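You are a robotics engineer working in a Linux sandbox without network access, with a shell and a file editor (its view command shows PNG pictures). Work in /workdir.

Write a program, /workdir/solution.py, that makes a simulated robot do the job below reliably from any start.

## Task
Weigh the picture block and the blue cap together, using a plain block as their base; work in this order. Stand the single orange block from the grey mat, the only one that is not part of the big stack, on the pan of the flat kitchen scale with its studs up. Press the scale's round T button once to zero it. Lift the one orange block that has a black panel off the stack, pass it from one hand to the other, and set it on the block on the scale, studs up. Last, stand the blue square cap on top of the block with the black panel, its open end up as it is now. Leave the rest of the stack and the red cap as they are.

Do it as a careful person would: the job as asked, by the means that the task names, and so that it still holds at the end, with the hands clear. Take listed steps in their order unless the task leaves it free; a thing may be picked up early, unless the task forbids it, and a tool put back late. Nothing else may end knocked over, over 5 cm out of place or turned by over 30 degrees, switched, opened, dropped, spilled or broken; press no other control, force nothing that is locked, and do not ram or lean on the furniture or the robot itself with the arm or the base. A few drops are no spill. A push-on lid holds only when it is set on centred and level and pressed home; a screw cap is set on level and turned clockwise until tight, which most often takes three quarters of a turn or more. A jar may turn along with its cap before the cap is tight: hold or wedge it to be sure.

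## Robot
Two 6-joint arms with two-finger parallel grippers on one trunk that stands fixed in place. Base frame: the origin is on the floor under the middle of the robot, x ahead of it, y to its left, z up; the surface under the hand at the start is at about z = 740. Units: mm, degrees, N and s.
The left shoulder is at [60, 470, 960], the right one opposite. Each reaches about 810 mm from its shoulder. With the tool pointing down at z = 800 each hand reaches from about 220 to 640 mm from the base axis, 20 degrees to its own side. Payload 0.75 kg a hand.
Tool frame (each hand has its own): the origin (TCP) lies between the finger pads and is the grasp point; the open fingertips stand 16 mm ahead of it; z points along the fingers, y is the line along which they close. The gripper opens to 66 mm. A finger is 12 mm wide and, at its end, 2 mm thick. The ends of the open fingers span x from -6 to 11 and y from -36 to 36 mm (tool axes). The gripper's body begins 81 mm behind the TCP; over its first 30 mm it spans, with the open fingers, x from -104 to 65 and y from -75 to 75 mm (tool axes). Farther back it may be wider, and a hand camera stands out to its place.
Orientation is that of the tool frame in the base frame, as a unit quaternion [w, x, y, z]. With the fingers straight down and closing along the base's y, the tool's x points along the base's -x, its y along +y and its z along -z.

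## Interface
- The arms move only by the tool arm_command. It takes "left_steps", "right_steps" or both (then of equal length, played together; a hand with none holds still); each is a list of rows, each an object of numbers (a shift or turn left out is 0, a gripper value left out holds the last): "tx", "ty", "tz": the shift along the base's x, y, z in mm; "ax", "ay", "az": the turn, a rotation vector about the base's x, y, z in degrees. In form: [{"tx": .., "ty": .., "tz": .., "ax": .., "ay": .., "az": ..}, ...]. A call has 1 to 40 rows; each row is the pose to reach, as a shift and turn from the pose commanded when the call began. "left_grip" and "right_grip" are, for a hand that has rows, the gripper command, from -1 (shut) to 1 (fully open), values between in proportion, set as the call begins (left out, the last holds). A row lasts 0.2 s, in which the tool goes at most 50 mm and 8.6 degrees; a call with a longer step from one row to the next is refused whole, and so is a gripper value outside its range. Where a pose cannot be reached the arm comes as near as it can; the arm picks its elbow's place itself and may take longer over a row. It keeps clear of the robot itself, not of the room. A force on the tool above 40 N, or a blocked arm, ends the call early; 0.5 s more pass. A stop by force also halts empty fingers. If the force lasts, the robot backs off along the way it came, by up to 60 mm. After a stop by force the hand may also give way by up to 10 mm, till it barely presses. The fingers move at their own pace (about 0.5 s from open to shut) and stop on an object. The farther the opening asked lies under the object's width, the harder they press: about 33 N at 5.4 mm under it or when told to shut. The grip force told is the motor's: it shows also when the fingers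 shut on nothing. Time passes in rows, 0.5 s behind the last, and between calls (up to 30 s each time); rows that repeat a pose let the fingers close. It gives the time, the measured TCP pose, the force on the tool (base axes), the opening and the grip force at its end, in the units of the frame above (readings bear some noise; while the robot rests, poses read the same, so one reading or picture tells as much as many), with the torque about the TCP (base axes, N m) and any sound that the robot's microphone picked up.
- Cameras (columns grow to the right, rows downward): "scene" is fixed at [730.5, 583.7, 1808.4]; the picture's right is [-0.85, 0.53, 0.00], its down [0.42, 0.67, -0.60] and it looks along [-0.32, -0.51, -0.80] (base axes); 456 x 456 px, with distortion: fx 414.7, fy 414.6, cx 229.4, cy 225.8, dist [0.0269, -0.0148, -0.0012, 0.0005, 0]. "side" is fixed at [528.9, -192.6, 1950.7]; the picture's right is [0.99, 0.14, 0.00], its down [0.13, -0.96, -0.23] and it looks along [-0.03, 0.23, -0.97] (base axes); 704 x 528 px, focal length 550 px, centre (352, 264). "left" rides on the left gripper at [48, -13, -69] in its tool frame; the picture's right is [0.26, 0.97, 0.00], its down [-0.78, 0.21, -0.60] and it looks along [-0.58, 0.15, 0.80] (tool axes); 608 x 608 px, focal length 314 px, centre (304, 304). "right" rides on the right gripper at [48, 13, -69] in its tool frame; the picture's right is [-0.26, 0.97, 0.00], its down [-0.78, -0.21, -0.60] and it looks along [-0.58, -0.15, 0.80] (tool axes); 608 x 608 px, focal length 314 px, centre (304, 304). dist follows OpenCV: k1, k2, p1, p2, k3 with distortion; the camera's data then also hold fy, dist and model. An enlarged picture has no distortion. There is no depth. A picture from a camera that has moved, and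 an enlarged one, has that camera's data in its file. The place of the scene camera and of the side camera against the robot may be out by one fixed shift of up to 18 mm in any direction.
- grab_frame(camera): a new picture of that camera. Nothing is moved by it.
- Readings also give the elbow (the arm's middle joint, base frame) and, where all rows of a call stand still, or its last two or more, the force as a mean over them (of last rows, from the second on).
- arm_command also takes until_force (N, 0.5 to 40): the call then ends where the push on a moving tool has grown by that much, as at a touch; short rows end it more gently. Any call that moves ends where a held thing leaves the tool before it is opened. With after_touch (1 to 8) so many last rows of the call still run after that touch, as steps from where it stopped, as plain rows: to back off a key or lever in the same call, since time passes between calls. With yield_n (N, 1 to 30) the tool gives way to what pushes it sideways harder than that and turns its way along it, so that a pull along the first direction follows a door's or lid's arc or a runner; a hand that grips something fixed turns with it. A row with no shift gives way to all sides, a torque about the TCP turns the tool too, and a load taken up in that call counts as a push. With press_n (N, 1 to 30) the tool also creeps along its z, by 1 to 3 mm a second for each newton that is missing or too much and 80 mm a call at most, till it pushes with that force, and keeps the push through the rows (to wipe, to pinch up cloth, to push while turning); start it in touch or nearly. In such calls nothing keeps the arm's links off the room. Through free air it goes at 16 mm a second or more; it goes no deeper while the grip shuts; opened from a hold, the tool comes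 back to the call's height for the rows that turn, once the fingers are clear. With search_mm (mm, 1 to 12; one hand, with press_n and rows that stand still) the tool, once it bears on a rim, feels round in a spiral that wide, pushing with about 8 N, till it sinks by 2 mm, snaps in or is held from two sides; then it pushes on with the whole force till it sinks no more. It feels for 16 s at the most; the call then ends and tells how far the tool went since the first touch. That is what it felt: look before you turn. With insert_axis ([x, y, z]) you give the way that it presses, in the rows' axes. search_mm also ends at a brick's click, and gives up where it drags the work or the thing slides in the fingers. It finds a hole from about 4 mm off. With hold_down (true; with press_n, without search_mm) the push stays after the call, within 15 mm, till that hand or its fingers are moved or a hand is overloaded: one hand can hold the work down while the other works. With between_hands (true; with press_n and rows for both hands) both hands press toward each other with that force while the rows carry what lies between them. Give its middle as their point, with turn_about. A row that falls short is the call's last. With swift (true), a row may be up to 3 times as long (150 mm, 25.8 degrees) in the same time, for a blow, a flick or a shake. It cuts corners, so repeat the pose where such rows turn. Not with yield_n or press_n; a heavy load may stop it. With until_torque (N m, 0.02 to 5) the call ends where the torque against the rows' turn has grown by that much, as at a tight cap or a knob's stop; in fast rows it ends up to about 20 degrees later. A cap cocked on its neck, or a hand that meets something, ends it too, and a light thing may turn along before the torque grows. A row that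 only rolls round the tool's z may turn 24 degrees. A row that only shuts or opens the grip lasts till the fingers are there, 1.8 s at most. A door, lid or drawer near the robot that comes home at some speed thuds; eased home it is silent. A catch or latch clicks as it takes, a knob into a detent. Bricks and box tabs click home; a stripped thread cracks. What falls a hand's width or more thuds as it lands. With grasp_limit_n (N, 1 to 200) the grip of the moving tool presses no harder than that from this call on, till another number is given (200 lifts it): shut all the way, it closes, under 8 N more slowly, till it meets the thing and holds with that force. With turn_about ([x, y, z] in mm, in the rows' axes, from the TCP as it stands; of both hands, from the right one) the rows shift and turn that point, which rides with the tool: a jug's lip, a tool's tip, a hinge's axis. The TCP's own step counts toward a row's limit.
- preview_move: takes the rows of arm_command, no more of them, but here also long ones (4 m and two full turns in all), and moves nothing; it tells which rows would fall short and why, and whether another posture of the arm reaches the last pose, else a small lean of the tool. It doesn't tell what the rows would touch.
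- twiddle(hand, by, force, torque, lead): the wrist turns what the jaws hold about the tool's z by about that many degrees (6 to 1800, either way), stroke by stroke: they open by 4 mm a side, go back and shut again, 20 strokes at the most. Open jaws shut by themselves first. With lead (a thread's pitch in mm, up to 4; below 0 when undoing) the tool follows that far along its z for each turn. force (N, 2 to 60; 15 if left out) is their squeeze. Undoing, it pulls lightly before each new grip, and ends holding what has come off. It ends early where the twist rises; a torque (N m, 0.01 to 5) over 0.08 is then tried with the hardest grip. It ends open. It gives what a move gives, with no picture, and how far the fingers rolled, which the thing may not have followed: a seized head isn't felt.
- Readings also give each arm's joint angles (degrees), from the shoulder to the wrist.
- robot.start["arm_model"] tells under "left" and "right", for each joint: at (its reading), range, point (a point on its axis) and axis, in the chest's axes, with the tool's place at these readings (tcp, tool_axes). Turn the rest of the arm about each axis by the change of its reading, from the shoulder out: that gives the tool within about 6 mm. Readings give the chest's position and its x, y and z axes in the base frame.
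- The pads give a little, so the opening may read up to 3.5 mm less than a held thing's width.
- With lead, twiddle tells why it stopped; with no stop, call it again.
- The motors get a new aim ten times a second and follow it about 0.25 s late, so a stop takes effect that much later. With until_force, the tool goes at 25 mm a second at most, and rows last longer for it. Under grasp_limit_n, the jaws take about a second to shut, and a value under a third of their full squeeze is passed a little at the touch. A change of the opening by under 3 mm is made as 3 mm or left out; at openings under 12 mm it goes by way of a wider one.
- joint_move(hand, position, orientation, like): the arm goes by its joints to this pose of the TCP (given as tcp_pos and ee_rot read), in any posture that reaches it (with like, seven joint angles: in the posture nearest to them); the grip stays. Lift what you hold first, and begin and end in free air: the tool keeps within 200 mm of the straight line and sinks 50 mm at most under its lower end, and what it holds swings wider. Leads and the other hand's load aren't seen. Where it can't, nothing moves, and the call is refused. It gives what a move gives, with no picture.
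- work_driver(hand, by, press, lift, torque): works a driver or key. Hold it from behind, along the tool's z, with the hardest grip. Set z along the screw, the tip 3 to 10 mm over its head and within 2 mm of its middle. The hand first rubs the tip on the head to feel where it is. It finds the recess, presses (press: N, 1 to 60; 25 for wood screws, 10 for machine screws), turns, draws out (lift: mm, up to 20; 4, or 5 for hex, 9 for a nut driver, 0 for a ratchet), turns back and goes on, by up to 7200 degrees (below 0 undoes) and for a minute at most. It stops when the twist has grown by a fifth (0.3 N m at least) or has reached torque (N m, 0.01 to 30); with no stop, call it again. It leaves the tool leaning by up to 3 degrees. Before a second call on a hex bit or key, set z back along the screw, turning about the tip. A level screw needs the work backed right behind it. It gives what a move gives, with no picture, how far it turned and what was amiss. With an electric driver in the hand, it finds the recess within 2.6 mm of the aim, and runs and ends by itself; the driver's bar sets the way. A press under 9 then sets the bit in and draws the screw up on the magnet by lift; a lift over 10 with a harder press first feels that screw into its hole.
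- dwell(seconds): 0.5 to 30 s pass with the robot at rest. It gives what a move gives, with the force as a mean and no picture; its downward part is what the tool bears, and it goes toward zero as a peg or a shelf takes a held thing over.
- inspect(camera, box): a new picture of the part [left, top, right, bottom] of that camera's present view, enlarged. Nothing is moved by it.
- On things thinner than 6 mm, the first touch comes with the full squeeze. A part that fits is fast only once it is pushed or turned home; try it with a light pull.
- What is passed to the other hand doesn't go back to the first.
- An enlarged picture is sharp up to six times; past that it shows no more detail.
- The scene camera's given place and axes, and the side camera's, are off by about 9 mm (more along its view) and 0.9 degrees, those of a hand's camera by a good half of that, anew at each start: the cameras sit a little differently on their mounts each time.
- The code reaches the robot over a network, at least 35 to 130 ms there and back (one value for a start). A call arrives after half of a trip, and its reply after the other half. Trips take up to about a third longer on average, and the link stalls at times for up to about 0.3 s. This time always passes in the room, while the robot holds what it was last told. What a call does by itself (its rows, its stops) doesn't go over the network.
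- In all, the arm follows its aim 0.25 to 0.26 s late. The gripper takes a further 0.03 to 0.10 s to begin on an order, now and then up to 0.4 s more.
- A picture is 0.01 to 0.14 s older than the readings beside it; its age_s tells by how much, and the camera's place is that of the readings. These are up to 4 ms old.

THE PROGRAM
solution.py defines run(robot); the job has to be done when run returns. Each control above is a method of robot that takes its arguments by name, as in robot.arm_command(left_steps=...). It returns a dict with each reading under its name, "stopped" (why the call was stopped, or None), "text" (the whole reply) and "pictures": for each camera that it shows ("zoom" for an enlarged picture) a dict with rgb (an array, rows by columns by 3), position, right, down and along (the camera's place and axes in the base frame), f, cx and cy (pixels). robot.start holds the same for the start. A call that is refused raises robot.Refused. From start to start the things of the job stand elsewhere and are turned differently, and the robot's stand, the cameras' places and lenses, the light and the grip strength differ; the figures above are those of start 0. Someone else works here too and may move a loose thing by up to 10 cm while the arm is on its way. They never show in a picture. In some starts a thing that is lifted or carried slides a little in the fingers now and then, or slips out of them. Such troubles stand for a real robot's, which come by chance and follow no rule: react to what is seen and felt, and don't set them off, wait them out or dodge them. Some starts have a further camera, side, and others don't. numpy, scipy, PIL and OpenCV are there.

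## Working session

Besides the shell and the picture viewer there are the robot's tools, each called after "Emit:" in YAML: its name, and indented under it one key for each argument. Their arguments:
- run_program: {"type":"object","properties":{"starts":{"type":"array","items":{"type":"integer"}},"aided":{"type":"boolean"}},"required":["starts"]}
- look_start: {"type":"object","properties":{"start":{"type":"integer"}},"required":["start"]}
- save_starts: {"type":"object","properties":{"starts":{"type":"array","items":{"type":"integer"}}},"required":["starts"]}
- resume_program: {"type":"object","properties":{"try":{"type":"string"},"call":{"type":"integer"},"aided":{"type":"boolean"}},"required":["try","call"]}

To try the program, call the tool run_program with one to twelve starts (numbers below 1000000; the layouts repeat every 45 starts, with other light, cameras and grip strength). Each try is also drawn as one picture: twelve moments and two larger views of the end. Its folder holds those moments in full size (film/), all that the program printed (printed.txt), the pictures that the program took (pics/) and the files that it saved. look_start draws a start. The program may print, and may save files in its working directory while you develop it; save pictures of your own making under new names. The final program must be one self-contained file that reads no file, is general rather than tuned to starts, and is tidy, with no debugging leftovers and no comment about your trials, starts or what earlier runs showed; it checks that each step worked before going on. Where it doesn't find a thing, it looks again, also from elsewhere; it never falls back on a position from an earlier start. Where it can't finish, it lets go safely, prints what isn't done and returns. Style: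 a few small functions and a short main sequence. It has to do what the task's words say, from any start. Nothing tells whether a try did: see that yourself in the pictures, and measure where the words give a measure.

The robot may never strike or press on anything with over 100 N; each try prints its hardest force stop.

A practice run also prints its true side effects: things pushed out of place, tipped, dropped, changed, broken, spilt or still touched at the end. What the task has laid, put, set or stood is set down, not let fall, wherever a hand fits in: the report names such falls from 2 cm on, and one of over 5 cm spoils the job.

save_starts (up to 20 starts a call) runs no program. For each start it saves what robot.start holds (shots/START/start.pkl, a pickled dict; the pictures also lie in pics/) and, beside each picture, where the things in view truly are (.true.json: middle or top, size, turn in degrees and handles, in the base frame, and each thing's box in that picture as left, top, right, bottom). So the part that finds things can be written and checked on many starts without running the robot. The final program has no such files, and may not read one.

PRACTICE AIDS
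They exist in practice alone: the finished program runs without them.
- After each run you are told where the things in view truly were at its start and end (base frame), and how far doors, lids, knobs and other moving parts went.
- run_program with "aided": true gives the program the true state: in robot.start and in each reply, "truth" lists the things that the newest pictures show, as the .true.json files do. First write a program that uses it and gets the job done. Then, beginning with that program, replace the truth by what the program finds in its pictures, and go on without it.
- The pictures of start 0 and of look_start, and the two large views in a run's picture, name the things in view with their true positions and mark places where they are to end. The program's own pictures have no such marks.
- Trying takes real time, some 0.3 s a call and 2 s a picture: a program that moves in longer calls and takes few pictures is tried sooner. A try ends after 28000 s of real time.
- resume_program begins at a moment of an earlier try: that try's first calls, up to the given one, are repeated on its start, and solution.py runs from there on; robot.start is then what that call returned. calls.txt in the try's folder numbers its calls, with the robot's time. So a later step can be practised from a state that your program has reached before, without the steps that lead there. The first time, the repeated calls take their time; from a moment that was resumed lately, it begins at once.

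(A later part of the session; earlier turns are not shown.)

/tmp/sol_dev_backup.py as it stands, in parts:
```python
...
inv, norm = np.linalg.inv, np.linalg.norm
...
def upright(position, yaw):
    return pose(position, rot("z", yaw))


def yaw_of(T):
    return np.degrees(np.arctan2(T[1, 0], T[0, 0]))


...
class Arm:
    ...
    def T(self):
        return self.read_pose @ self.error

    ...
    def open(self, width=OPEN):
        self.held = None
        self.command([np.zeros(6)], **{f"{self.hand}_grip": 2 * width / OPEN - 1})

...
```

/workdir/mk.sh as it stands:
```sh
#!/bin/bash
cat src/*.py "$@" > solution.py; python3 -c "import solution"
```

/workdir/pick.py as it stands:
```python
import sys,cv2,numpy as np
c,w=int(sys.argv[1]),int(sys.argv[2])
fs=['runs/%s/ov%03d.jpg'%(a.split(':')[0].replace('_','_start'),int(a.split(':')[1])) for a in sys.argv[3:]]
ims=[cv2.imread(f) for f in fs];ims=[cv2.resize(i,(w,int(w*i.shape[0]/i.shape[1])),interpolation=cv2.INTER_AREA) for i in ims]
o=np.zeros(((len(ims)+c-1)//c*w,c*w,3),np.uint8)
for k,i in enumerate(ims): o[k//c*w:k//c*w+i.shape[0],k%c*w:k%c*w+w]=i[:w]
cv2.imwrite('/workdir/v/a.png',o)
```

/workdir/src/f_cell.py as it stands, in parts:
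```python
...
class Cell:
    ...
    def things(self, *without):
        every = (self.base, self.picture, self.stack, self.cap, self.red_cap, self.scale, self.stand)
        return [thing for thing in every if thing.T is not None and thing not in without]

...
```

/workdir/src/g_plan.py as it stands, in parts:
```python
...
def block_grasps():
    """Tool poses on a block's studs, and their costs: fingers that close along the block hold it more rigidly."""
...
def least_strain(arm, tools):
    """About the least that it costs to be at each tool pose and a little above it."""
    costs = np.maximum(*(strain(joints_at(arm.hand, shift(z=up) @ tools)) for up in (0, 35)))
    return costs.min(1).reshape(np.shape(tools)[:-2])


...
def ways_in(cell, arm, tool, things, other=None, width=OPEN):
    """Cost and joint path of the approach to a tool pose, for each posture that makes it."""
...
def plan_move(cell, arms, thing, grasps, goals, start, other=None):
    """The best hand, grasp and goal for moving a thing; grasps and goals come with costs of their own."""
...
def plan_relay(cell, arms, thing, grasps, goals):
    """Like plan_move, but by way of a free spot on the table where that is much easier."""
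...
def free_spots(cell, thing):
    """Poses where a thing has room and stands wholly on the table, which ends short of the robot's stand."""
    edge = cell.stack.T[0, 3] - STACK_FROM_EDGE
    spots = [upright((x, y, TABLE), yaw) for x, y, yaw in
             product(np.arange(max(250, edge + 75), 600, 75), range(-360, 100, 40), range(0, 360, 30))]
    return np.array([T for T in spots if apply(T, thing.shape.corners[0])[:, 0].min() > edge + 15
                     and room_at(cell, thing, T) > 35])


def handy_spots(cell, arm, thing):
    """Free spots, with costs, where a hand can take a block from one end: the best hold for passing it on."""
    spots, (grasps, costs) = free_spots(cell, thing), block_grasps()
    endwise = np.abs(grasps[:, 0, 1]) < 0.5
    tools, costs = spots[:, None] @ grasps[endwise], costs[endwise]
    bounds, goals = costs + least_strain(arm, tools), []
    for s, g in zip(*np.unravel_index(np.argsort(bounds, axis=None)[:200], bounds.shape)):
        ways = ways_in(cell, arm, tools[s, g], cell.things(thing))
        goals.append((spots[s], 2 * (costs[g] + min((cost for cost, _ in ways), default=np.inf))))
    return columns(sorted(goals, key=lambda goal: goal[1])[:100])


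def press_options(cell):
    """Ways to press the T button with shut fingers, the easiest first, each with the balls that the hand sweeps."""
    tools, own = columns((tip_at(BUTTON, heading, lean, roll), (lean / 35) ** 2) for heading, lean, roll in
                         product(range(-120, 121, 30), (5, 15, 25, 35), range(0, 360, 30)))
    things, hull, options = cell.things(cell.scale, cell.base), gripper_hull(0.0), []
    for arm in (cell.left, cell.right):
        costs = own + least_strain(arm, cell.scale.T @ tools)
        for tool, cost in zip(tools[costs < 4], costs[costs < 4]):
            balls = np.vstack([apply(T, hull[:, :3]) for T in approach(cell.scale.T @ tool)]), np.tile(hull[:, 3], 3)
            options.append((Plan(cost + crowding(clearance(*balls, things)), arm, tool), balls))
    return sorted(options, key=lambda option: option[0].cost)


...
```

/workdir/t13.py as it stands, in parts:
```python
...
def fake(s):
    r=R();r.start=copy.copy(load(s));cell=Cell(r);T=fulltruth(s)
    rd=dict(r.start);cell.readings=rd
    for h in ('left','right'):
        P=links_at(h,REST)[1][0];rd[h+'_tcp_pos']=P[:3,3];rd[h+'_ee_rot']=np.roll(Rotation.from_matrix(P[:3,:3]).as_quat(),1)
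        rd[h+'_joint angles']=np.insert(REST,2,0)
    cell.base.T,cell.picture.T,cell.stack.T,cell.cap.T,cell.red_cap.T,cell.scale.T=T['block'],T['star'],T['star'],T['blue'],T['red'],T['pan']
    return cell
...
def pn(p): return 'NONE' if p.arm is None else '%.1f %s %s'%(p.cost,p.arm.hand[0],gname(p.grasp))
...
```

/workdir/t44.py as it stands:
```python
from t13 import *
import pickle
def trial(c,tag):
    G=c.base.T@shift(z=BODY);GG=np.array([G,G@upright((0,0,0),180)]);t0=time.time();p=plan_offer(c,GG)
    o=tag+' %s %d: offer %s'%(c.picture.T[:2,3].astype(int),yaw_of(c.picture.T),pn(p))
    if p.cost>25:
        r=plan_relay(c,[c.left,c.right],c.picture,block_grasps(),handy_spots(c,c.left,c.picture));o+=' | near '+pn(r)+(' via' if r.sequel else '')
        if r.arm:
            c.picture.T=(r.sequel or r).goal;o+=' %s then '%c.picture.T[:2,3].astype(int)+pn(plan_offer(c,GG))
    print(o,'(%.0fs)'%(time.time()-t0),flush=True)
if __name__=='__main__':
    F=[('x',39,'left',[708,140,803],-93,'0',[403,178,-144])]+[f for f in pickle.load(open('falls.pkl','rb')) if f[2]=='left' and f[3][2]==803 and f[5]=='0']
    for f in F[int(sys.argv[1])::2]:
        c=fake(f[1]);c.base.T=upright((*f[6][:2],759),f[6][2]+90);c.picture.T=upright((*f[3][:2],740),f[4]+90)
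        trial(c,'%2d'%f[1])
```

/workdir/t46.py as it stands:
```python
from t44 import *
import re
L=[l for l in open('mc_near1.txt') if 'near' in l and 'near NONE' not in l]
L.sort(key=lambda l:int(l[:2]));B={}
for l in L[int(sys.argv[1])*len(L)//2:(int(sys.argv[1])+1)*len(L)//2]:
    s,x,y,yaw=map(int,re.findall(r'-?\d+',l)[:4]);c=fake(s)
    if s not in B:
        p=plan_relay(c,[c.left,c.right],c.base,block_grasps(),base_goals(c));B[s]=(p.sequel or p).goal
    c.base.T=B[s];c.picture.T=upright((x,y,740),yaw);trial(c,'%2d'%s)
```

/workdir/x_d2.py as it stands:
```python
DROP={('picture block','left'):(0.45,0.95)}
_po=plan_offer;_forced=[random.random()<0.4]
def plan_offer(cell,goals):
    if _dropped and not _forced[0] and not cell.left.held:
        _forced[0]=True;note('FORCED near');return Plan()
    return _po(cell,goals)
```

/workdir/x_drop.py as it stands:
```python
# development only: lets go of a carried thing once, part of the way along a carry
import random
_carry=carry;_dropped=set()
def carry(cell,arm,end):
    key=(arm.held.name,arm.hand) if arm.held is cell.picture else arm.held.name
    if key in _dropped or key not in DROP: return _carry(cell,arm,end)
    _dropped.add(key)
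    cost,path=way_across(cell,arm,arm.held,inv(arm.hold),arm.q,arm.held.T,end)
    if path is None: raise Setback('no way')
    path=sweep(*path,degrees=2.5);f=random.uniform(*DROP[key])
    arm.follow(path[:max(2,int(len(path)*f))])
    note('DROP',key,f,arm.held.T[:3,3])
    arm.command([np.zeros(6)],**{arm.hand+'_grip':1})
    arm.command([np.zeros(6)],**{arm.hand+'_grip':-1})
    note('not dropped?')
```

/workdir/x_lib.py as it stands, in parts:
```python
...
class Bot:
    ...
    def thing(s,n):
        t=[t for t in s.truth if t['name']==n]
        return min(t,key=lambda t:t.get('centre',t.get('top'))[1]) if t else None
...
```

Emit:
run_program:
  starts: [987654,123456,230,232,235,238,242,245,249,252]
  aided: true

```text
start 987654: the program ran to its end; ended at 578 s after 251 calls; force stops 0; side effects: star blockf2 tipped; star blockf2 was dropped, not set down; star block was let fall 14 cm into its place; picture: runs/072_start987654/film.png
truly, at the start (base frame, mm): block middle [641.0, -276.0, 803.0], turned -120.0 degrees; scale pan top [398.0, 171.0, 758.0], turned -90.0 degrees; scale tare button middle [294.0, 116.0, 759.0], slid to -0.0 (shut 0.0, open 2.0); star block middle [744.0, 283.0, 962.0], turned -93.0 degrees; cap marker middle [397.0, -111.0, 787.0], turned 147.0 degrees; cap marker middle [390.0, 391.0, 787.0], turned -90.0 degrees
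truly, at the end (base frame, mm): block middle [402.0, 168.0, 821.0], turned -140.0 degrees; scale tare button middle [294.0, 116.0, 759.0], slid to -0.0 (shut 0.0, open 2.0); star block middle [719.0, 83.0, 790.0], turned 35.0 degrees; cap marker middle [397.0, -111.0, 787.0], turned 147.0 degrees
truly, parts that move: scale tare button slides from 0 (shut) to 2 (open) mm: -0 at the start, -0 to 2 on the way, -0 at the end
Setback: the plain block slipped out of the right hand
Setback: the plain block slipped out of the right hand
Setback: the picture block slipped out of the left hand
Setback: the picture block is not where it was
Setback: not found standing: picture block
Setback: not found standing: picture block
CRASH ck, true_brief(cell.robot))
    ~~~~^^^^^^^^^^^^^^^^^^^^^^^^^^^^^^^^^^^^^^^^^^^^
  File "solution.py", line 1733, in note
    if 'slipped' not in _seen[-1] and _seen.count(_seen[-1])>=3: raise Enough()
                                                                 ^^^^^^^^^^^^^^
<run_path>.Enough

start 123456: the program ran to its end; ended at 477 s after 368 calls; force stops 0; side effects: none; picture: runs/072_start123456/film.png
truly, at the start (base frame, mm): block middle [680.0, -289.0, 803.0], turned 105.0 degrees; scale pan top [348.0, 97.0, 758.0], turned -90.0 degrees; scale tare button middle [244.0, 42.0, 759.0], slid to -0.0 (shut 0.0, open 2.0); star block middle [694.0, 183.0, 962.0], turned -93.0 degrees; cap marker middle [292.0, -230.0, 787.0], turned -63.0 degrees; cap marker middle [340.0, 317.0, 787.0], turned -90.0 degrees
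truly, at the end (base frame, mm): block middle [350.0, 85.0, 821.0], turned -150.0 degrees; star block middle [349.0, 85.0, 923.0], turned -150.0 degrees; cap marker middle [349.0, 86.0, 1034.0], turned -75.0 degrees
truly, parts that move: scale tare button slides from 0 (shut) to 2 (open) mm: -0 at the start, -0 to 2 on the way, -0 at the end
Setback: not found standing: picture block
Setback: the picture block slipped out of the left hand
Setback: there is no way to carry the blue cap

start 230: the program ran to its end; ended at 601 s after 464 calls; force stops 0; side effects: none; picture: runs/072_start230/film.png
truly, at the start (base frame, mm): block middle [622.0, -276.0, 803.0], turned -11.0 degrees; scale pan top [398.0, 89.0, 758.0], turned -90.0 degrees; scale tare button middle [294.0, 34.0, 759.0], slid to -0.0 (shut 0.0, open 2.0); star block middle [744.0, 233.0, 962.0], turned -93.0 degrees; cap marker middle [383.0, -117.0, 787.0], turned 92.0 degrees
truly, at the end (base frame, mm): block middle [395.0, 88.0, 821.0], turned 29.0 degrees; scale tare button middle [294.0, 34.0, 759.0], slid to -0.0 (shut 0.0, open 2.0); star block middle [397.0, 88.0, 923.0], turned -151.0 degrees; cap marker middle [392.0, 89.0, 1034.0], turned 60.0 degrees
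truly, parts that move: scale tare button slides from 0 (shut) to 2 (open) mm: -0 at the start, -0 to 2 on the way, -0 at the end
Setback: the picture block slipped out of the left hand

start 232: the program ran to its end; ended at 353 s after 346 calls; force stops 0; side effects: none; picture: runs/072_start232/film.png
truly, at the start (base frame, mm): block middle [585.0, -233.0, 803.0], turned 63.0 degrees; scale pan top [398.0, 194.0, 758.0], turned -90.0 degrees; scale tare button middle [294.0, 139.0, 759.0], slid to -0.0 (shut 0.0, open 2.0); star block middle [744.0, 283.0, 962.0], turned -93.0 degrees; cap marker middle [274.0, 20.0, 787.0], turned -160.0 degrees
truly, at the end (base frame, mm): block middle [406.0, 193.0, 821.0], turned -180.0 degrees; scale tare button middle [294.0, 139.0, 759.0], slid to -0.0 (shut 0.0, open 2.0); star block middle [405.0, 192.0, 923.0], turned 180.0 degrees; cap marker middle [402.0, 194.0, 1034.0], turned -150.0 degrees
truly, parts that move: scale tare button slides from 0 (shut) to 2 (open) mm: -0 at the start, -0 to 2 on the way, -0 at the end
Setback: the picture block slipped out of the left hand

start 235: the program ran to its end; ended at 342 s after 304 calls; force stops 0; side effects: none; picture: runs/072_start235/film.png
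truly, at the start (base frame, mm): block middle [502.0, -263.0, 803.0], turned 166.0 degrees; scale pan top [348.0, 147.0, 758.0], turned -90.0 degrees; scale tare button middle [244.0, 92.0, 759.0], slid to -0.0 (shut 0.0, open 2.0); star block middle [694.0, 333.0, 962.0], turned -93.0 degrees; cap marker middle [337.0, -74.0, 787.0], turned 160.0 degrees
truly, at the end (base frame, mm): block middle [357.0, 146.0, 821.0], turned -150.0 degrees; scale tare button middle [244.0, 92.0, 759.0], slid to -0.0 (shut 0.0, open 2.0); star block middle [358.0, 145.0, 923.0], turned -150.0 degrees; cap marker middle [358.0, 144.0, 1034.0], turned 166.0 degrees
truly, parts that move: scale tare button slides from 0 (shut) to 2 (open) mm: -0 at the start, -0 to 1 on the way, -0 at the end
Setback: the picture block slipped out of the left hand

start 238: the program ran to its end; ended at 487 s after 425 calls; force stops 0; side effects: none; picture: runs/072_start238/film.png
truly, at the start (base frame, mm): block middle [624.0, -221.0, 803.0], turned 109.0 degrees; scale pan top [398.0, 178.0, 758.0], turned -90.0 degrees; scale tare button middle [294.0, 123.0, 759.0], slid to -0.0 (shut 0.0, open 2.0); star block middle [744.0, 233.0, 962.0], turned -93.0 degrees; cap marker middle [388.0, -22.0, 787.0], turned -20.0 degrees; cap marker middle [390.0, 398.0, 787.0], turned -90.0 degrees
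truly, at the end (base frame, mm): block middle [407.0, 191.0, 821.0], turned 170.0 degrees; scale tare button middle [294.0, 123.0, 759.0], slid to -0.0 (shut 0.0, open 2.0); star block middle [405.0, 191.0, 923.0], turned 171.0 degrees; cap marker middle [405.0, 189.0, 1034.0], turned -70.0 degrees
truly, parts that move: scale tare button slides from 0 (shut) to 2 (open) mm: -0 at the start, -0 to 2 on the way, -0 at the end
Setback: the picture block slipped out of the left hand
Setback: the picture block slipped out of the left hand

start 242: the program ran to its end; ended at 382 s after 340 calls; force stops 0; side effects: none; picture: runs/072_start242/film.png
truly, at the start (base frame, mm): block middle [550.0, -373.0, 803.0], turned -80.0 degrees; scale pan top [348.0, -16.0, 758.0], turned -90.0 degrees; scale tare button middle [244.0, -71.0, 759.0], slid to -0.0 (shut 0.0, open 2.0); star block middle [694.0, 183.0, 962.0], turned -93.0 degrees; cap marker middle [253.0, -306.0, 787.0], turned 91.0 degrees
truly, at the end (base frame, mm): block middle [369.0, -14.0, 821.0], turned 10.0 degrees; scale tare button middle [244.0, -71.0, 759.0], slid to -0.0 (shut 0.0, open 2.0); star block middle [368.0, -14.0, 923.0], turned -169.0 degrees; cap marker middle [365.0, -15.0, 1034.0], turned 39.0 degrees
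truly, parts that move: scale tare button slides from 0 (shut) to 2 (open) mm: -0 at the start, -0 to 2 on the way, -0 at the end
Setback: the picture block slipped out of the left hand

start 245: the program ran to its end; ended at 207 s after 135 calls; force stops 0; side effects: star blockf2 was dropped, not set down; star block was let fall 22 cm into its place; picture: runs/072_start245/film.png
truly, at the start (base frame, mm): block middle [643.0, -383.0, 803.0], turned 50.0 degrees; scale pan top [398.0, 95.0, 758.0], turned -90.0 degrees; scale tare button middle [294.0, 40.0, 759.0], slid to -0.0 (shut 0.0, open 2.0); star block middle [744.0, 233.0, 962.0], turned -93.0 degrees; cap marker middle [326.0, -148.0, 787.0], turned -4.0 degrees; cap marker middle [390.0, 315.0, 787.0], turned -90.0 degrees
truly, at the end (base frame, mm): block middle [396.0, 95.0, 821.0], turned 20.0 degrees; scale tare button middle [294.0, 40.0, 759.0], slid to -0.0 (shut 0.0, open 2.0); star block middle [722.0, 42.0, 803.0], turned -128.0 degrees; cap marker middle [326.0, -148.0, 787.0], turned -4.0 degrees
truly, parts that move: scale tare button slides from 0 (shut) to 2 (open) mm: -0 at the start, -0 to 2 on the way, -0 at the end
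Setback: the picture block slipped out of the left hand
Setback: no hand can get at the picture block
Setback: no hand can get at the picture block
CRASH ck, true_brief(cell.robot))
    ~~~~^^^^^^^^^^^^^^^^^^^^^^^^^^^^^^^^^^^^^^^^^^^^
  File "solution.py", line 1733, in note
    if 'slipped' not in _seen[-1] and _seen.count(_seen[-1])>=3: raise Enough()
                                                                 ^^^^^^^^^^^^^^
<run_path>.Enough

start 249: the program ran to its end; ended at 325 s after 283 calls; force stops 0; side effects: none; picture: runs/072_start249/film.png
truly, at the start (base frame, mm): block middle [641.0, -268.0, 803.0], turned 84.0 degrees; scale pan top [398.0, 88.0, 758.0], turned -90.0 degrees; scale tare button middle [294.0, 33.0, 759.0], slid to -0.0 (shut 0.0, open 2.0); star block middle [744.0, 233.0, 962.0], turned -93.0 degrees; cap marker middle [282.0, -115.0, 787.0], turned -93.0 degrees
truly, at the end (base frame, mm): block middle [399.0, 90.0, 821.0], turned -170.0 degrees; scale tare button middle [294.0, 33.0, 759.0], slid to -0.0 (shut 0.0, open 2.0); star block middle [400.0, 88.0, 923.0], turned -171.0 degrees; cap marker middle [397.0, 91.0, 1034.0], turned -22.0 degrees
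truly, parts that move: scale tare button slides from 0 (shut) to 2 (open) mm: -0 at the start, -0 to 2 on the way, -0 at the end
Setback: the picture block slipped out of the left hand

start 252: the program ran to its end; ended at 260 s after 204 calls; force stops 0; side effects: star blockf2 was dropped, not set down; star block was let fall 23 cm into its place; picture: runs/072_start252/film.png
truly, at the start (base frame, mm): block middle [736.0, -246.0, 803.0], turned 177.0 degrees; scale pan top [398.0, 50.0, 758.0], turned -90.0 degrees; scale tare button middle [294.0, -5.0, 759.0], slid to -0.0 (shut 0.0, open 2.0); star block middle [744.0, 233.0, 962.0], turned -93.0 degrees; cap marker middle [259.0, -182.0, 787.0], turned 92.0 degrees; cap marker middle [390.0, 270.0, 787.0], turned -90.0 degrees
truly, at the end (base frame, mm): block middle [399.0, 48.0, 821.0], turned -159.0 degrees; scale tare button middle [294.0, -5.0, 759.0], slid to -0.0 (shut 0.0, open 2.0); star block middle [504.0, -197.0, 803.0], turned -119.0 degrees; cap marker middle [259.0, -182.0, 787.0], turned 92.0 degrees
truly, parts that move: scale tare button slides from 0 (shut) to 2 (open) mm: -0 at the start, -0 to 2 on the way, -0 at the end
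Setback: the picture block slipped out of the left hand
Setback: no hand can get at the picture block
Setback: no hand can get at the picture block
CRASH ck, true_brief(cell.robot))
    ~~~~^^^^^^^^^^^^^^^^^^^^^^^^^^^^^^^^^^^^^^^^^^^^
  File "solution.py", line 1733, in note
    if 'slipped' not in _seen[-1] and _seen.count(_seen[-1])>=3: raise Enough()
                                                                 ^^^^^^^^^^^^^^
<run_path>.Enough
```

```bash
cd /workdir && grep -vE "locate|recheck|truth" runs/072_start252/log.txt | awk '$1>150' | cut -c1-250 | tail -22; echo; head -12 runs/072_start123456/log.txt | cut -c1-280; cat > t47.py <<'E'
from t44 import *
c=fake(27);c.base.T=upright((399,48,759),-159+90);c.picture.T=upright((504,-197,740),-119+90)
grasps,costs=block_grasps()
H=handy_spots(c,c.left,c.picture);print(len(H[0]),[(tuple(T[:2,3].astype(int).tolist()),int(yaw_of(T)),round(float(k),1)) for T,k in zip(*H)][:40])
t0=time.time();p=plan_move(c,[c.left,c.right],c.picture,block_grasps(),H,c.picture.T);print(pn(p),time.time()-t0)
t0=time.time();p=plan_relay(c,[c.left,c.right],c.picture,block_grasps(),H);print(pn(p),time.time()-t0)
E
python3 t47.py; python3 pick.py 4 480 072_123456:1 072_123456:2 072_123456:3 072_123456:4
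```

```text
  File "solution.py", line 1607, in pass_picture
    take(cell, offer, thing, *[cell.stack] * in_stack(cell, thing))
    ~~~~^^^^^^^^^^^^^^^^^^^^^^^^^^^^^^^^^^^^^^^^^^^^^^^^^^^^^^^^^^^
  File "solution.py", line 1383, in take
    reach(cell, plan, [thing, *landmarks])
    ~~~~~^^^^^^^^^^^^^^^^^^^^^^^^^^^^^^^^^
  File "solution.py", line 1370, in reach
    raise Setback(f"no hand can get at the {things[0].name}")
<run_path>.Setback: no hand can get at the picture block
During handling of the above exception, another exception occurred:
Traceback (most recent call last):
  File "solution.py", line 1724, in run
    try: _run(robot)
         ~~~~^^^^^^^
  File "solution.py", line 1680, in run
    note("SETBACK", setback, true_brief(cell.robot))
    ~~~~^^^^^^^^^^^^^^^^^^^^^^^^^^^^^^^^^^^^^^^^^^^^
  File "solution.py", line 1733, in note
    if 'slipped' not in _seen[-1] and _seen.count(_seen[-1])>=3: raise Enough()
                                                                 ^^^^^^^^^^^^^^
<run_path>.Enough
255.4 cpu 138.28

  1.3 travel left (35 35 35 35) 35
  3.6 travel right (35 35 35 35) 35
  6.4 travel left (35 35 35 35) 35
 17.6 travel left (35 35 35 35) 35
 21.1 travel right (35 35 35 35) 35
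 22.8 travel right (35 35 35 35) 35
 25.0 map #4 plain block ((0.96 475) (0.49 164) (0.89 294) (0.91 317) (0.89 396)) ([ 681.1 -290.3  740.2] [696.4 143.1 899.2] [ 293.4 -227.6  739.7] [346.9 319.4 738.9] [334.8  98.2 740.9])
 25.0 SETBACK not found standing: picture block ((block (680.00 -289.00 803.00) 105.00 0) (star block (694.00 183.00 962.00) -93.00 0) (cap marker (292.00 -230.00 787.00) -63.00 0))
 25.0 travel left (35 35 35 35) 35
 39.6 travel left (35 35 35 35) 35
 43.3 travel right (35 35 35 35) 35
 45.1 travel right (35 35 35 35) 35
100 [((579, 0), 89, 13.0), ((579, 0), -90, 13.0), ((579, 40), 89, 17.1), ((579, 40), -90, 17.1), ((579, 0), 89, 17.5), ((579, 0), -90, 17.5), ((579, 40), 89, 22.2), ((579, 40), -90, 22.2), ((504, -200), -59, 35.0), ((504, -200), 119, 35.0), ((579, -40), -90, 41.3), ((579, -40), 89, 41.3), ((579, 0), -90, 42.1), ((579, 0), 89, 42.1), ((579, -40), -90, 51.3), ((579, -40), 89, 51.3), ((579, -40), -90, 51.4), ((579, -40), 89, 51.4), ((579, 0), -90, 68.0), ((579, 0), 89, 68.0), ((579, -40), -90, 78.7), ((579, -40), 89, 78.7), ((579, 0), -90, 122.8), ((579, 0), 89, 122.8), ((579, 40), 89, inf), ((579, 40), -90, inf), ((429, -200), 89, inf), ((429, -200), -90, inf), ((579, 0), -90, inf), ((579, 0), 89, inf), ((579, 40), 89, inf), ((579, 40), -90, inf), ((579, 40), -90, inf), ((579, 40), 89, inf), ((429, -200), -90, inf), ((429, -200), 89, inf), ((579, 40), -90, inf), ((579, 40), 89, inf), ((579, -160), 119, inf), ((579, -160), -59, inf)]
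20.7 r s45d 4.041665554046631
20.7 r s45d 50.60649347305298
```

View /workdir/v/a.png

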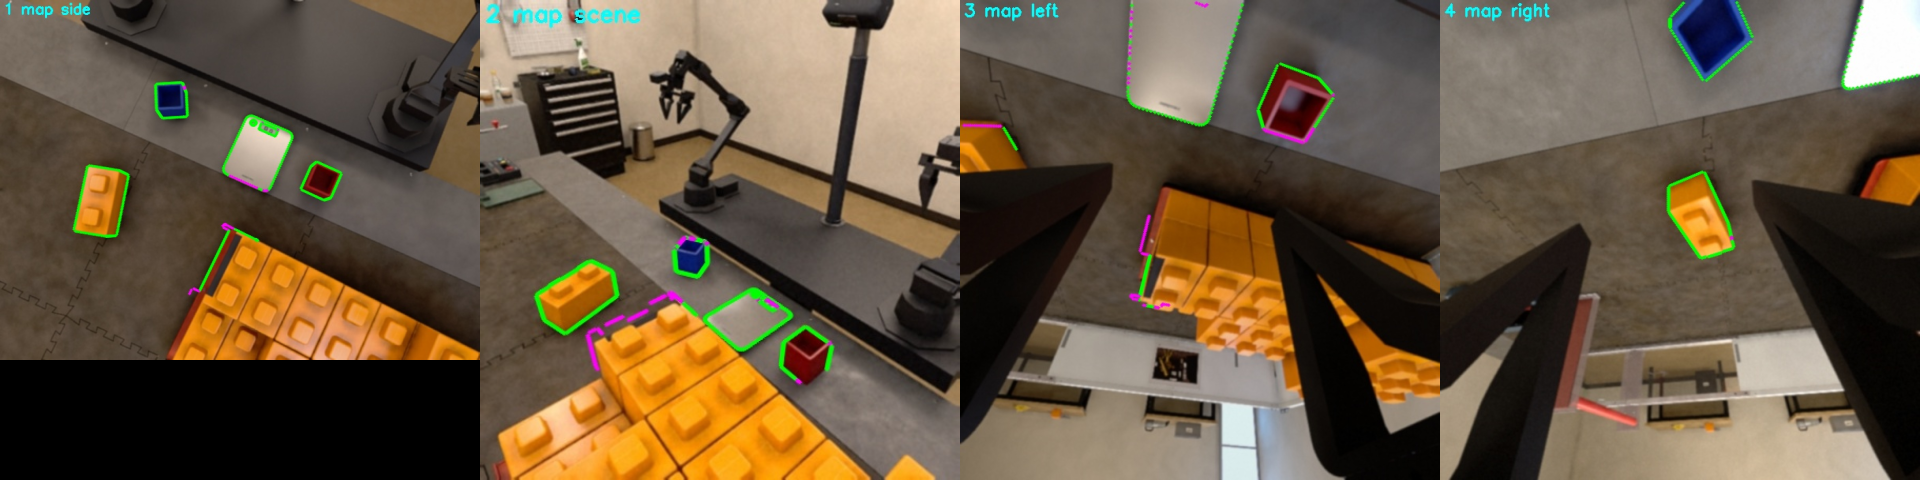

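```bash
cd /workdir && grep -E "^ *[0-9]+\.[0-9] " runs/072_start252/log.txt | grep -vE "locate|recheck|truth|CRASH" | awk '$1>140' | cut -c1-230 | tail -42
```

```text
159.2 sight #33 picture block 0.99 99 [ 4.4  5.5 -3.7 -3.7  0.6  3.2]
162.4 sight #34 picture block 0.95 99 [-2.1  0.9 -1.  -0.7 -0.2  0.1]
171.9 gripped 52.90 33.20 [ 0.5  0.7 -5.4  0.1 -0.3 -0.1]
180.8 DROP (picture block left) 0.54 [ 477.5 -182.2  979.8]
183.0 lost picture block [ 477.6 -183.6  982.1] 0.00 52.90 None
183.0 SETBACK the picture block slipped out of the left hand ((block (399.00 48.00 821.00) -159.00 0) (star block (437.00 -173.00 803.00) -133.00 0) (cap marker (259.00 -182.00 787.00) 92.00 0) (scale (380.00 50.00 749.00) -90.00 
184.3 travel left (35 35 35 35) 35
189.5 map #36 plain block ((0.87 255) (0.91 290) (0.96 216) (0.92 229) (0.99 183)) ([407.3  46.1 758.4] [ 442.8 -175.3  739.9] [ 264.3 -182.9  739.9] [399.8 268.8 739.7] [388.4  48.1 741.5])
189.5 map #38 plain block ((0.87 255) (0.91 290) (0.96 216) (0.92 229) (0.99 183)) ([407.3  46.1 758.4] [ 442.9 -175.3  739.9] [ 264.3 -182.9  739.9] [399.8 268.8 739.7] [388.4  48.1 741.5])
189.5 STEP passing the picture block on to the plain block
189.5 FORCED near
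189.5 plan picture block 31.31 right [ 14.7  -5.2 142.1 -66.5 -29.8  46.2] [ 437. -240.  740.] False
189.5 travel right (35 35 35 35) 35
224.8 sight #39 picture block 1.00 99 [ 17.3 -10.3   1.2   1.3   0.6  -5.5]
227.3 sight #40 picture block 0.99 99 [-0.1 -3.7 -1.  -0.3  1.   0.4]
232.9 gripped 53.20 32.90 [ 3.7  1.5 -3.   0.7 -0.5 -0.5]
236.3 delivery 28.93
236.3 carry [ 26.3   9.3 127.6 -54.1 -26.1  36.8] [ 13.4  21.8 107.3 -92.3 -42.2  60.7] 26.05 z [71 71 70 70]
236.3 watch #42 picture block (0.97) [ 3.   2.2  3.6  1.7 -0.9 -0.3] 2.42
236.3 carry [ 26.3   9.3 127.6 -54.1 -26.1  36.8] [ 13.9  21.7 106.8 -95.3 -41.1  63.1] 26.05 z [75 75 71 69]
241.0 watch #44 picture block (0.98) [ 2.1 -3.3  3.3  0.9 -1.6  0.1] 1.88
241.0 room 40.00
242.3 watch #46 picture block (0.97) [-0.5 -0.8 -2.  -0.2  0.2  0. ] 0.09
244.7 down [-0.5  2.1  1.   0.7 -0.3  0.4] (-3.20 -1.00 10.10)
244.7 watch #48 picture block (0.97) [-0.8 -2.2 -0.4 -1.2  0.6 -0.3] 0.56
249.5 watch #50 picture block (0.99) [ 0.3  0.6 -0.7  0.1 -0.   0. ] 0.07
249.5 travel right (35 35 35 35) 35
255.4 watch #52 picture block (0.98) [ 0.   0.1 -0.2  0.1 -0.   0. ] 0.13
255.4 plan picture block inf None None None False
255.4 SETBACK no hand can get at the picture block ((block (399.00 48.00 821.00) -159.00 0) (star block (504.00 -197.00 803.00) -119.00 0) (cap marker (259.00 -182.00 787.00) 92.00 0))
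255.4 STEP passing the picture block on to the plain block
255.4 plan picture block inf None None None False
255.4 SETBACK no hand can get at the picture block ((block (399.00 48.00 821.00) -159.00 0) (star block (504.00 -197.00 803.00) -119.00 0) (cap marker (259.00 -182.00 787.00) 92.00 0))
255.4 STEP passing the picture block on to the plain block
255.4 plan picture block inf None None None False
255.4 SETBACK no hand can get at the picture block ((block (399.00 48.00 821.00) -159.00 0) (star block (504.00 -197.00 803.00) -119.00 0) (cap marker (259.00 -182.00 787.00) 92.00 0))
255.4 cpu 138.28
```

```bash
cd /workdir && python3 - <<'E'
import re
s=open('src/g_plan.py').read()
a=s.index('def handy_spots');b=s.index('def press_options')
s=s[:a]+'''def handy_spots(cell, arm, thing):
    """Other spots, with costs, where a hand can take a block from one end: the best hold for passing it on."""
    spots, (grasps, costs) = free_spots(cell, thing), block_grasps()
    spots, endwise = spots[norm(spots[:, :3, 3] - thing.T[:3, 3], axis=1) > 30], np.abs(grasps[:, 0, 1]) < 0.5
    tools, costs = spots[:, None] @ grasps[endwise], costs[endwise]
    bounds, ease = costs + least_strain(arm, tools), np.full(len(spots), 100.0)
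    for s, g in zip(*np.unravel_index(np.argsort(bounds, axis=None)[:600], bounds.shape)):
        for cost, _ in ways_in(cell, arm, tools[s, g], cell.things(thing)):
            ease[s] = min(ease[s], costs[g] + cost)
    ease -= ease.min()
    return spots[ease < 8], 2 * ease[ease < 8]


'''+s[b:]
s=s.replace('np.arange(max(250, edge + 75), 600, 75)','np.arange(max(250, edge + 75), 680, 75)')
open('src/g_plan.py','w').write(s)
E
echo "27    [504 -197] -29: offer NONE | near x
27    [437 -173] -43: offer NONE | near x" >> mc_near1.txt; tr -d '\000' < mc_near1.txt > m && mv m mc_near1.txt
(python3 t46.py 0 > o3.txt 2>&1 &) ; timeout 575 python3 t46.py 1 > o4.txt 2>&1; cat o3.txt o4.txt
```

```text
 2 [ 506 -167] -103: offer NONE | near 3.4 r s45d [625 -40] then 6.2 l a70u (10s)
 4 [ 596 -157] -58: offer 34.0 l a70u | near 3.3 r s30d [550 -40] then 5.7 l a70u (3s)
 5 [641 -81] -69: offer NONE | near 5.9 r s60u [654 -40] then 8.6 l a70u (30s)
 5 [ 557 -120] -65: offer NONE | near 7.6 r s60d [654 -40] then 8.6 l a70u (45s)
 7 [ 477 -196] -88: offer NONE | near 2.4 r s30u [ 279 -240] then 7.9 l a70d (6s)
 9 [703 -12] -15: offer 24.5 l a70u (6s)
 9 [621 -94] -84: offer NONE | near 2.7 r s45u [550   0] then 5.7 l a70u (5s)
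10 [ 441 -182] -102: offer NONE | near 4.0 r s45d [625 -40] then 6.2 l a70u (7s)
11 [676  63] 9: offer 23.8 l a70d (0s)
20 [ 543 -125] -91: offer NONE | near 5.9 r s60u [654 -40] then 7.9 l a70u (10s)
23 [ 652 -117] -36: offer NONE | near 3.8 r s45d [550 -40] then 5.4 l a70u (5s)
23 [ 524 -107] -95: offer NONE | near 3.2 r s30d [550 -40] then 5.4 l a70u (3s)
24 [683 -74] -53: offer NONE | near 9.8 r s60u via [654 -40] then 8.9 l a70u (10s)
25 [727 274] -3: offer 21.3 l a70d (1s)
26 [ 568 -134] -102: offer NONE | near 8.9 r s30u via [579  80] then 4.9 l a70u (23s)
27 [ 548 -119] -39: offer NONE | near 5.6 r s60u [654 -40] then 9.1 l a70u (7s)
27 [ 480 -222] -39: offer 58.6 l a70d | near 5.1 r s60u [654 -40] then 9.1 l a70u (18s)
27 [ 494 -247] -40: offer NONE | near 5.1 r s60u [654 -40] then 9.1 l a70u (8s)
27 [ 504 -197] -29: offer NONE | near 5.1 r s60u [654 -40] then 9.1 l a70u (7s)
27 [ 437 -173] -43: offer 17.0 l a55d (25s)
29 [800 132] -8: offer 41.6 l a70u | near 23.0 l a70u via [ 279 -160] then 10.2 l a70u (51s)
33 [635 -72] -78: offer NONE | near 3.4 r s45u [579   0] then 5.1 l a70u (7s)
35 [ 544 -147] -39: offer NONE | near 4.1 r s45d [550   0] then 5.3 l a70u (7s)
36 [ 570 -109] -84: offer NONE | near 3.4 r s45d [550  40] then 5.7 l a70u (5s)
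```

```bash
cd /workdir && sed -i 's/(0.45,0.95)/(0.6,0.98)/; s/_forced=\[random.random()<0.4\]/_forced=[False]/' x_d2.py && ./mk.sh x_dev.py x_drop.py x_d2.py
```

```text
(no output)
```

Emit:
run_program:
  starts: [252,275,283,290,294,272,296,309]
  aided: true

```text
start 252: the program ran to its end; ended at 421 s after 368 calls; force stops 0; side effects: none; picture: runs/073_start252/film.png
truly, at the start (base frame, mm): block middle [736.0, -246.0, 803.0], turned 177.0 degrees; scale pan top [398.0, 50.0, 758.0], turned -90.0 degrees; scale tare button middle [294.0, -5.0, 759.0], slid to -0.0 (shut 0.0, open 2.0); star block middle [744.0, 233.0, 962.0], turned -93.0 degrees; cap marker middle [259.0, -182.0, 787.0], turned 92.0 degrees; cap marker middle [390.0, 270.0, 787.0], turned -90.0 degrees
truly, at the end (base frame, mm): block middle [405.0, 55.0, 821.0], turned -161.0 degrees; scale tare button middle [294.0, -5.0, 759.0], slid to -0.0 (shut 0.0, open 2.0); star block middle [407.0, 56.0, 923.0], turned -161.0 degrees; cap marker middle [406.0, 56.0, 1034.0], turned 124.0 degrees
truly, parts that move: scale tare button slides from 0 (shut) to 2 (open) mm: -0 at the start, -0 to 2 on the way, -0 at the end
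Setback: the picture block slipped out of the left hand

start 275: the program ran to its end; ended at 470 s after 392 calls; force stops 0; side effects: none; picture: runs/073_start275/film.png
truly, at the start (base frame, mm): block middle [622.0, -276.0, 803.0], turned -11.0 degrees; scale pan top [398.0, 89.0, 758.0], turned -90.0 degrees; scale tare button middle [294.0, 34.0, 759.0], slid to -0.0 (shut 0.0, open 2.0); star block middle [744.0, 233.0, 962.0], turned -93.0 degrees; cap marker middle [383.0, -117.0, 787.0], turned 92.0 degrees; cap marker middle [390.0, 309.0, 787.0], turned -90.0 degrees
truly, at the end (base frame, mm): block middle [398.0, 88.0, 821.0], turned 30.0 degrees; scale tare button middle [294.0, 34.0, 759.0], slid to -0.0 (shut 0.0, open 2.0); star block middle [400.0, 86.0, 923.0], turned -151.0 degrees; cap marker middle [400.0, 87.0, 1034.0], turned 60.0 degrees
truly, parts that move: scale tare button slides from 0 (shut) to 2 (open) mm: -0 at the start, -0 to 2 on the way, -0 at the end
Setback: the picture block slipped out of the left hand

start 283: the program ran to its end; ended at 399 s after 336 calls; force stops 0; side effects: none; picture: runs/073_start283/film.png
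truly, at the start (base frame, mm): block middle [624.0, -221.0, 803.0], turned 109.0 degrees; scale pan top [398.0, 178.0, 758.0], turned -90.0 degrees; scale tare button middle [294.0, 123.0, 759.0], slid to -0.0 (shut 0.0, open 2.0); star block middle [744.0, 233.0, 962.0], turned -93.0 degrees; cap marker middle [388.0, -22.0, 787.0], turned -20.0 degrees
truly, at the end (base frame, mm): block middle [396.0, 189.0, 821.0], turned 180.0 degrees; scale tare button middle [294.0, 123.0, 759.0], slid to -0.0 (shut 0.0, open 2.0); star block middle [397.0, 187.0, 923.0], turned 180.0 degrees; cap marker middle [398.0, 187.0, 1034.0], turned -76.0 degrees
truly, parts that move: scale tare button slides from 0 (shut) to 2 (open) mm: -0 at the start, -0 to 2 on the way, -0 at the end
Setback: the picture block slipped out of the left hand

start 290: the program ran to its end; ended at 455 s after 429 calls; force stops 0; side effects: none; picture: runs/073_start290/film.png
truly, at the start (base frame, mm): block middle [643.0, -383.0, 803.0], turned 50.0 degrees; scale pan top [398.0, 95.0, 758.0], turned -90.0 degrees; scale tare button middle [294.0, 40.0, 759.0], slid to -0.0 (shut 0.0, open 2.0); star block middle [744.0, 233.0, 962.0], turned -93.0 degrees; cap marker middle [326.0, -148.0, 787.0], turned -4.0 degrees; cap marker middle [390.0, 315.0, 787.0], turned -90.0 degrees
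truly, at the end (base frame, mm): block middle [394.0, 88.0, 821.0], turned 18.0 degrees; scale tare button middle [294.0, 40.0, 759.0], slid to -0.0 (shut 0.0, open 2.0); star block middle [395.0, 86.0, 923.0], turned -162.0 degrees; cap marker middle [392.0, 86.0, 1034.0], turned 48.0 degrees
truly, parts that move: scale tare button slides from 0 (shut) to 2 (open) mm: -0 at the start, -0 to 2 on the way, -0 at the end
Setback: the picture block slipped out of the left hand
Setback: the picture block does not sit down

start 294: the program ran to its end; ended at 482 s after 435 calls; force stops 0; side effects: none; picture: runs/073_start294/film.png
truly, at the start (base frame, mm): block middle [641.0, -268.0, 803.0], turned 84.0 degrees; scale pan top [398.0, 88.0, 758.0], turned -90.0 degrees; scale tare button middle [294.0, 33.0, 759.0], slid to -0.0 (shut 0.0, open 2.0); star block middle [744.0, 233.0, 962.0], turned -93.0 degrees; cap marker middle [282.0, -115.0, 787.0], turned -92.0 degrees; cap marker middle [390.0, 308.0, 787.0], turned -90.0 degrees
truly, at the end (base frame, mm): block middle [399.0, 88.0, 821.0], turned -171.0 degrees; scale tare button middle [294.0, 33.0, 759.0], slid to -0.0 (shut 0.0, open 2.0); star block middle [399.0, 86.0, 923.0], turned -171.0 degrees; cap marker middle [397.0, 85.0, 1034.0], turned -117.0 degrees
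truly, parts that move: scale tare button slides from 0 (shut) to 2 (open) mm: -0 at the start, -0 to 2 on the way, -0 at the end
Setback: the picture block slipped out of the left hand
Setback: the blue cap slipped out of the left hand

start 272: the program ran to its end; ended at 433 s after 414 calls; force stops 0; side effects: none; picture: runs/073_start272/film.png
truly, at the start (base frame, mm): block middle [617.0, -308.0, 803.0], turned 20.0 degrees; scale pan top [348.0, 149.0, 758.0], turned -90.0 degrees; scale tare button middle [244.0, 94.0, 759.0], slid to -0.0 (shut 0.0, open 2.0); star block middle [694.0, 283.0, 962.0], turned -93.0 degrees; cap marker middle [318.0, -177.0, 787.0], turned 103.0 degrees; cap marker middle [340.0, 369.0, 787.0], turned -90.0 degrees
truly, at the end (base frame, mm): block middle [348.0, 149.0, 821.0], turned 31.0 degrees; scale tare button middle [244.0, 94.0, 759.0], slid to -0.0 (shut 0.0, open 2.0); star block middle [347.0, 146.0, 923.0], turned -149.0 degrees; cap marker middle [344.0, 148.0, 1034.0], turned 165.0 degrees
truly, parts that move: scale tare button slides from 0 (shut) to 2 (open) mm: -0 at the start, -0 to 2 on the way, -0 at the end
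Setback: the picture block slipped out of the left hand

start 296: the program ran to its end; ended at 381 s after 350 calls; force stops 0; side effects: none; picture: runs/073_start296/film.png
truly, at the start (base frame, mm): block middle [590.0, -377.0, 803.0], turned -51.0 degrees; scale pan top [398.0, -43.0, 758.0], turned -90.0 degrees; scale tare button middle [294.0, -98.0, 759.0], slid to -0.0 (shut 0.0, open 2.0); star block middle [744.0, 233.0, 962.0], turned -93.0 degrees; cap marker middle [266.0, -353.0, 787.0], turned -47.0 degrees
truly, at the end (base frame, mm): block middle [398.0, -43.0, 821.0], turned 10.0 degrees; scale tare button middle [294.0, -98.0, 759.0], slid to -0.0 (shut 0.0, open 2.0); star block middle [398.0, -45.0, 923.0], turned -170.0 degrees; cap marker middle [398.0, -45.0, 1034.0], turned 70.0 degrees
truly, parts that move: scale tare button slides from 0 (shut) to 2 (open) mm: -0 at the start, -0 to 2 on the way, -0 at the end
Setback: the picture block slipped out of the left hand

start 309: the program ran to its end; ended at 487 s after 441 calls; force stops 0; side effects: none; picture: runs/073_start309/film.png
truly, at the start (base frame, mm): block middle [641.0, -276.0, 803.0], turned -120.0 degrees; scale pan top [398.0, 171.0, 758.0], turned -90.0 degrees; scale tare button middle [294.0, 116.0, 759.0], slid to -0.0 (shut 0.0, open 2.0); star block middle [744.0, 283.0, 962.0], turned -93.0 degrees; cap marker middle [397.0, -111.0, 787.0], turned 147.0 degrees; cap marker middle [390.0, 391.0, 787.0], turned -90.0 degrees
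truly, at the end (base frame, mm): block middle [402.0, 171.0, 821.0], turned -150.0 degrees; scale pan top [398.0, 171.0, 758.0], turned -90.0 degrees; scale tare button middle [294.0, 116.0, 759.0], slid to -0.0 (shut 0.0, open 2.0); star block middle [402.0, 169.0, 923.0], turned -150.0 degrees; cap marker middle [399.0, 172.0, 1034.0], turned 150.0 degrees
truly, parts that move: scale tare button slides from 0 (shut) to 2 (open) mm: -0 at the start, -0 to 2 on the way, -0 at the end
Setback: the picture block slipped out of the left hand
```

```bash
cd /workdir && n=$(grep -n "does not sit" runs/073_start290/log.txt | head -1 | cut -d: -f1); sed -n "$((n-62)),$((n+34))p" runs/073_start290/log.txt | grep -vE "locate|recheck|room|travel" | cut -c1-215
```

```text
267.3 carry [-36.   37.7  86.3 -21.7 -14.1  13.6] [-25.6  35.   92.3  85.4 -45.2 -65.1] 14.13 z [74 74 72 69 67 65]
273.0 watch #54 picture block (0.89) [-18.9  -2.   -3.4   0.2   0.6  -1.7] 2.27
273.0 truth picture block (521.00 40.00 876.00) -167.00 tilt 2 | est [520.8  46.7 877.7] -76.81 2.27
277.3 watch #56 picture block (0.87) [0.4 0.7 0.5 0.5 0.1 0.1] 0.69
277.3 truth picture block (541.00 43.00 867.00) -165.00 tilt 2 | est [540.4  49.9 868.1] -74.88 0.69
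277.3 plan picture block 3.16 right [ 60.4  23.7  87.6 -68.2  41.2 -90.7] [399.8  98.8 860.7] False
280.8 sight #57 picture block 0.84 99 [0.7 6.7 2.9 1.7 1.8 1. ]
284.8 sight #58 picture block 0.99 99 [-5.1  3.1 -2.2 -0.7 -1.1 -0.3]
291.7 gripped 53.00 28.50 [ 1.7 -1.1 -3.3  0.6 -0.1 -0.2]
300.8 delivery 1.96
300.8 carry [ 52.3  42.7  72.7 -74.1  33.9 -88.4] [  67.5   27.4   73.9  -60.6   48.4 -102.5] 33.93 z [ 60  89 140 190 190 190 190]
300.8 watch #60 picture block (0.98) [2.  2.1 1.2 2.8 0.1 0.6] 3.45
300.8 truth picture block (542.00 43.00 867.00) -164.00 tilt 3 | est [542.5  48.8 869.2] -74.24 3.45
300.8 carry [ 52.3  42.7  72.7 -74.1  33.9 -88.4] [  68.3   28.5   71.9  -59.7   51.5 -105.8] 33.93 z [ 65  90 140 190 190 190 190]
305.4 witness 1.24 [ 18.2  16.2 146.  -86.9  91.  -17.7]
308.8 sight #61 plain block 0.87 99 [-8.9  1.5  5.2  4.5 -3.8  3.1]
308.8 refit plain block 0.65 [399.7  98.5 758.7]
308.8 watch #64 picture block (0.99 0.65 0.64) [ 2.2  0.2  2.7 -0.2 -0.4 -0. ] 0.81
308.8 truth picture block (403.00 96.00 992.00) -160.00 tilt 1 | est [402.8 104.4 993.4] -69.84 0.81
314.1 refit plain block 0.83 [394.9  97.3 758.7]
314.1 watch #67 picture block (1.00 0.83 0.79) [-1.1  0.5  0.   0.4  0.6  0. ] 0.38
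314.1 truth picture block (401.00 91.00 960.00) -160.00 tilt 0 | est [400.7  98.7 962.7] -69.59 0.38
316.9 down [ 8.   6.7 26.7  1.6 -2.8  1.2] (7.00 12.80 19.30)
316.9 watch #70 picture block (0.97 0.80 0.79) [-10.1  -4.2  -1.4  -2.7   5.7  -0.4] 3.13
316.9 truth picture block (401.00 95.00 947.00) -159.00 tilt 3 | est [401.  102.5 949.4] -68.78 3.13
316.9 watch #73 picture block (0.97 0.82 0.77) [-0.3  0.  -0.2 -0.1  0.3 -0. ] 3.41
316.9 truth picture block (401.00 95.00 947.00) -159.00 tilt 4 | est [401.  102.6 949.1] -68.81 3.41
322.4 watch #76 picture block (0.97 0.75 0.68) [ 0.6  1.  -0.3  0.5  0.5 -0.3] 0.74
322.4 truth picture block (398.00 91.00 959.00) -159.00 tilt 1 | est [399.4  99.4 961. ] -69.56 0.74
324.9 down [ 4.7  4.5 27.4  1.9 -2.1  0.6] (1.40 6.70 14.50)
324.9 watch #79 picture block (0.93 0.78 0.64) [-5.9 -2.4 -1.4 -1.9  2.9 -0. ] 0.78
324.9 truth picture block (398.00 92.00 948.00) -159.00 tilt 2 | est [399.5 100.8 950.2] -69.06 0.78
324.9 watch #82 picture block (0.94 0.79 0.64) [-0.4  0.2 -0.7 -0.3  0.  -0. ] 0.87
324.9 truth picture block (398.00 92.00 948.00) -159.00 tilt 2 | est [399.1 101.3 949.5] -69.07 0.87
329.4 refit plain block 0.73 [394.2  96.7 758.7]
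329.4 watch #85 picture block (0.93 0.73 0.63) [ 0.4 -0.4  0.7 -0.5 -0.6  0.2] 0.90
329.4 truth picture block (401.00 90.00 962.00) -159.00 tilt 1 | est [400.5  99.6 963.6] -69.36 0.90
332.3 down [ 4.4  2.4 29.3  1.5 -2.8  0.7] (2.30 7.00 17.00)
332.3 watch #88 picture block (0.94 0.80 0.69) [-4.2 -2.7 -3.6 -1.6  2.1 -0. ] 0.67
332.3 truth picture block (399.00 89.00 948.00) -159.00 tilt 0 | est [399.3  98.7 949.8] -68.90 0.67
332.3 SETBACK the picture block does not sit down ((block (394.00 88.00 822.00) 18.00 0) (star block (399.00 89.00 948.00) -159.00 0) (cap marker (326.00 -148.00 787.00) -4.00 0) (cap marker (390.00 315.00 787.00) -
338.1 STEP passing the picture block on to the plain block
338.1 delivery 3.83
338.1 carry [ 69.3  29.5  86.3 -85.6  47.  -76.2] [ 71.   27.1  82.4 -82.7  52.1 -80.5] 46.97 z [141 141 166 190 190 190]
338.1 watch #90 picture block (0.93) [-0.6 -2.7  2.9  0.1  0.5  0.1] 3.36
338.1 truth picture block (397.00 84.00 945.00) -160.00 tilt 4 | est [396.7  91.4 948.1] -69.47 3.36
338.1 carry [ 69.3  29.5  86.3 -85.6  47.  -76.2] [ 71.3  28.   81.9 -83.4  52.5 -79.9] 46.97 z [144 144 167 190 190 190]
340.7 witness 1.24 [ 18.2  15.7 147.3 -86.9  90.9 -17. ]
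344.0 sight #91 plain block 0.97 99 [-2.8  8.7 -4.6  2.8 -5.1  0.8]
344.0 watch #94 picture block (0.95 0.91 0.70) [ 2.   3.4 -1.4 -0.3 -0.8 -0.2] 1.32
344.0 truth picture block (395.00 92.00 1000.00) -162.00 tilt 1 | est [ 395.1  102.3 1001.1] -72.50 1.32
348.1 watch #97 picture block (0.97 0.88 0.67) [-1.3  0.  -0.5  0.2  0.2 -0.1] 0.23
348.1 truth picture block (394.00 86.00 960.00) -162.00 tilt 1 | est [394.1  96.3 961.3] -72.43 0.23
350.7 down [ 2.1  0.5  1.2 -0.  -0.6  0.4] (1.90 4.20 6.40)
350.7 watch #100 picture block (0.97 0.79 0.71) [-1.1  0.1 -0.4  0.2  0.2  0.1] 0.35
350.7 truth picture block (395.00 87.00 924.00) -162.00 tilt 0 | est [394.9  97.3 925. ] -71.84 0.35
356.2 watch #103 picture block (0.94 0.82 0.69) [ 0.3 -1.1 -0.2 -0.  -0.  -0.3] 0.04
356.2 truth picture block (395.00 86.00 923.00) -162.00 tilt 0 | est [394.7  96.2 924. ] -72.10 0.04
```

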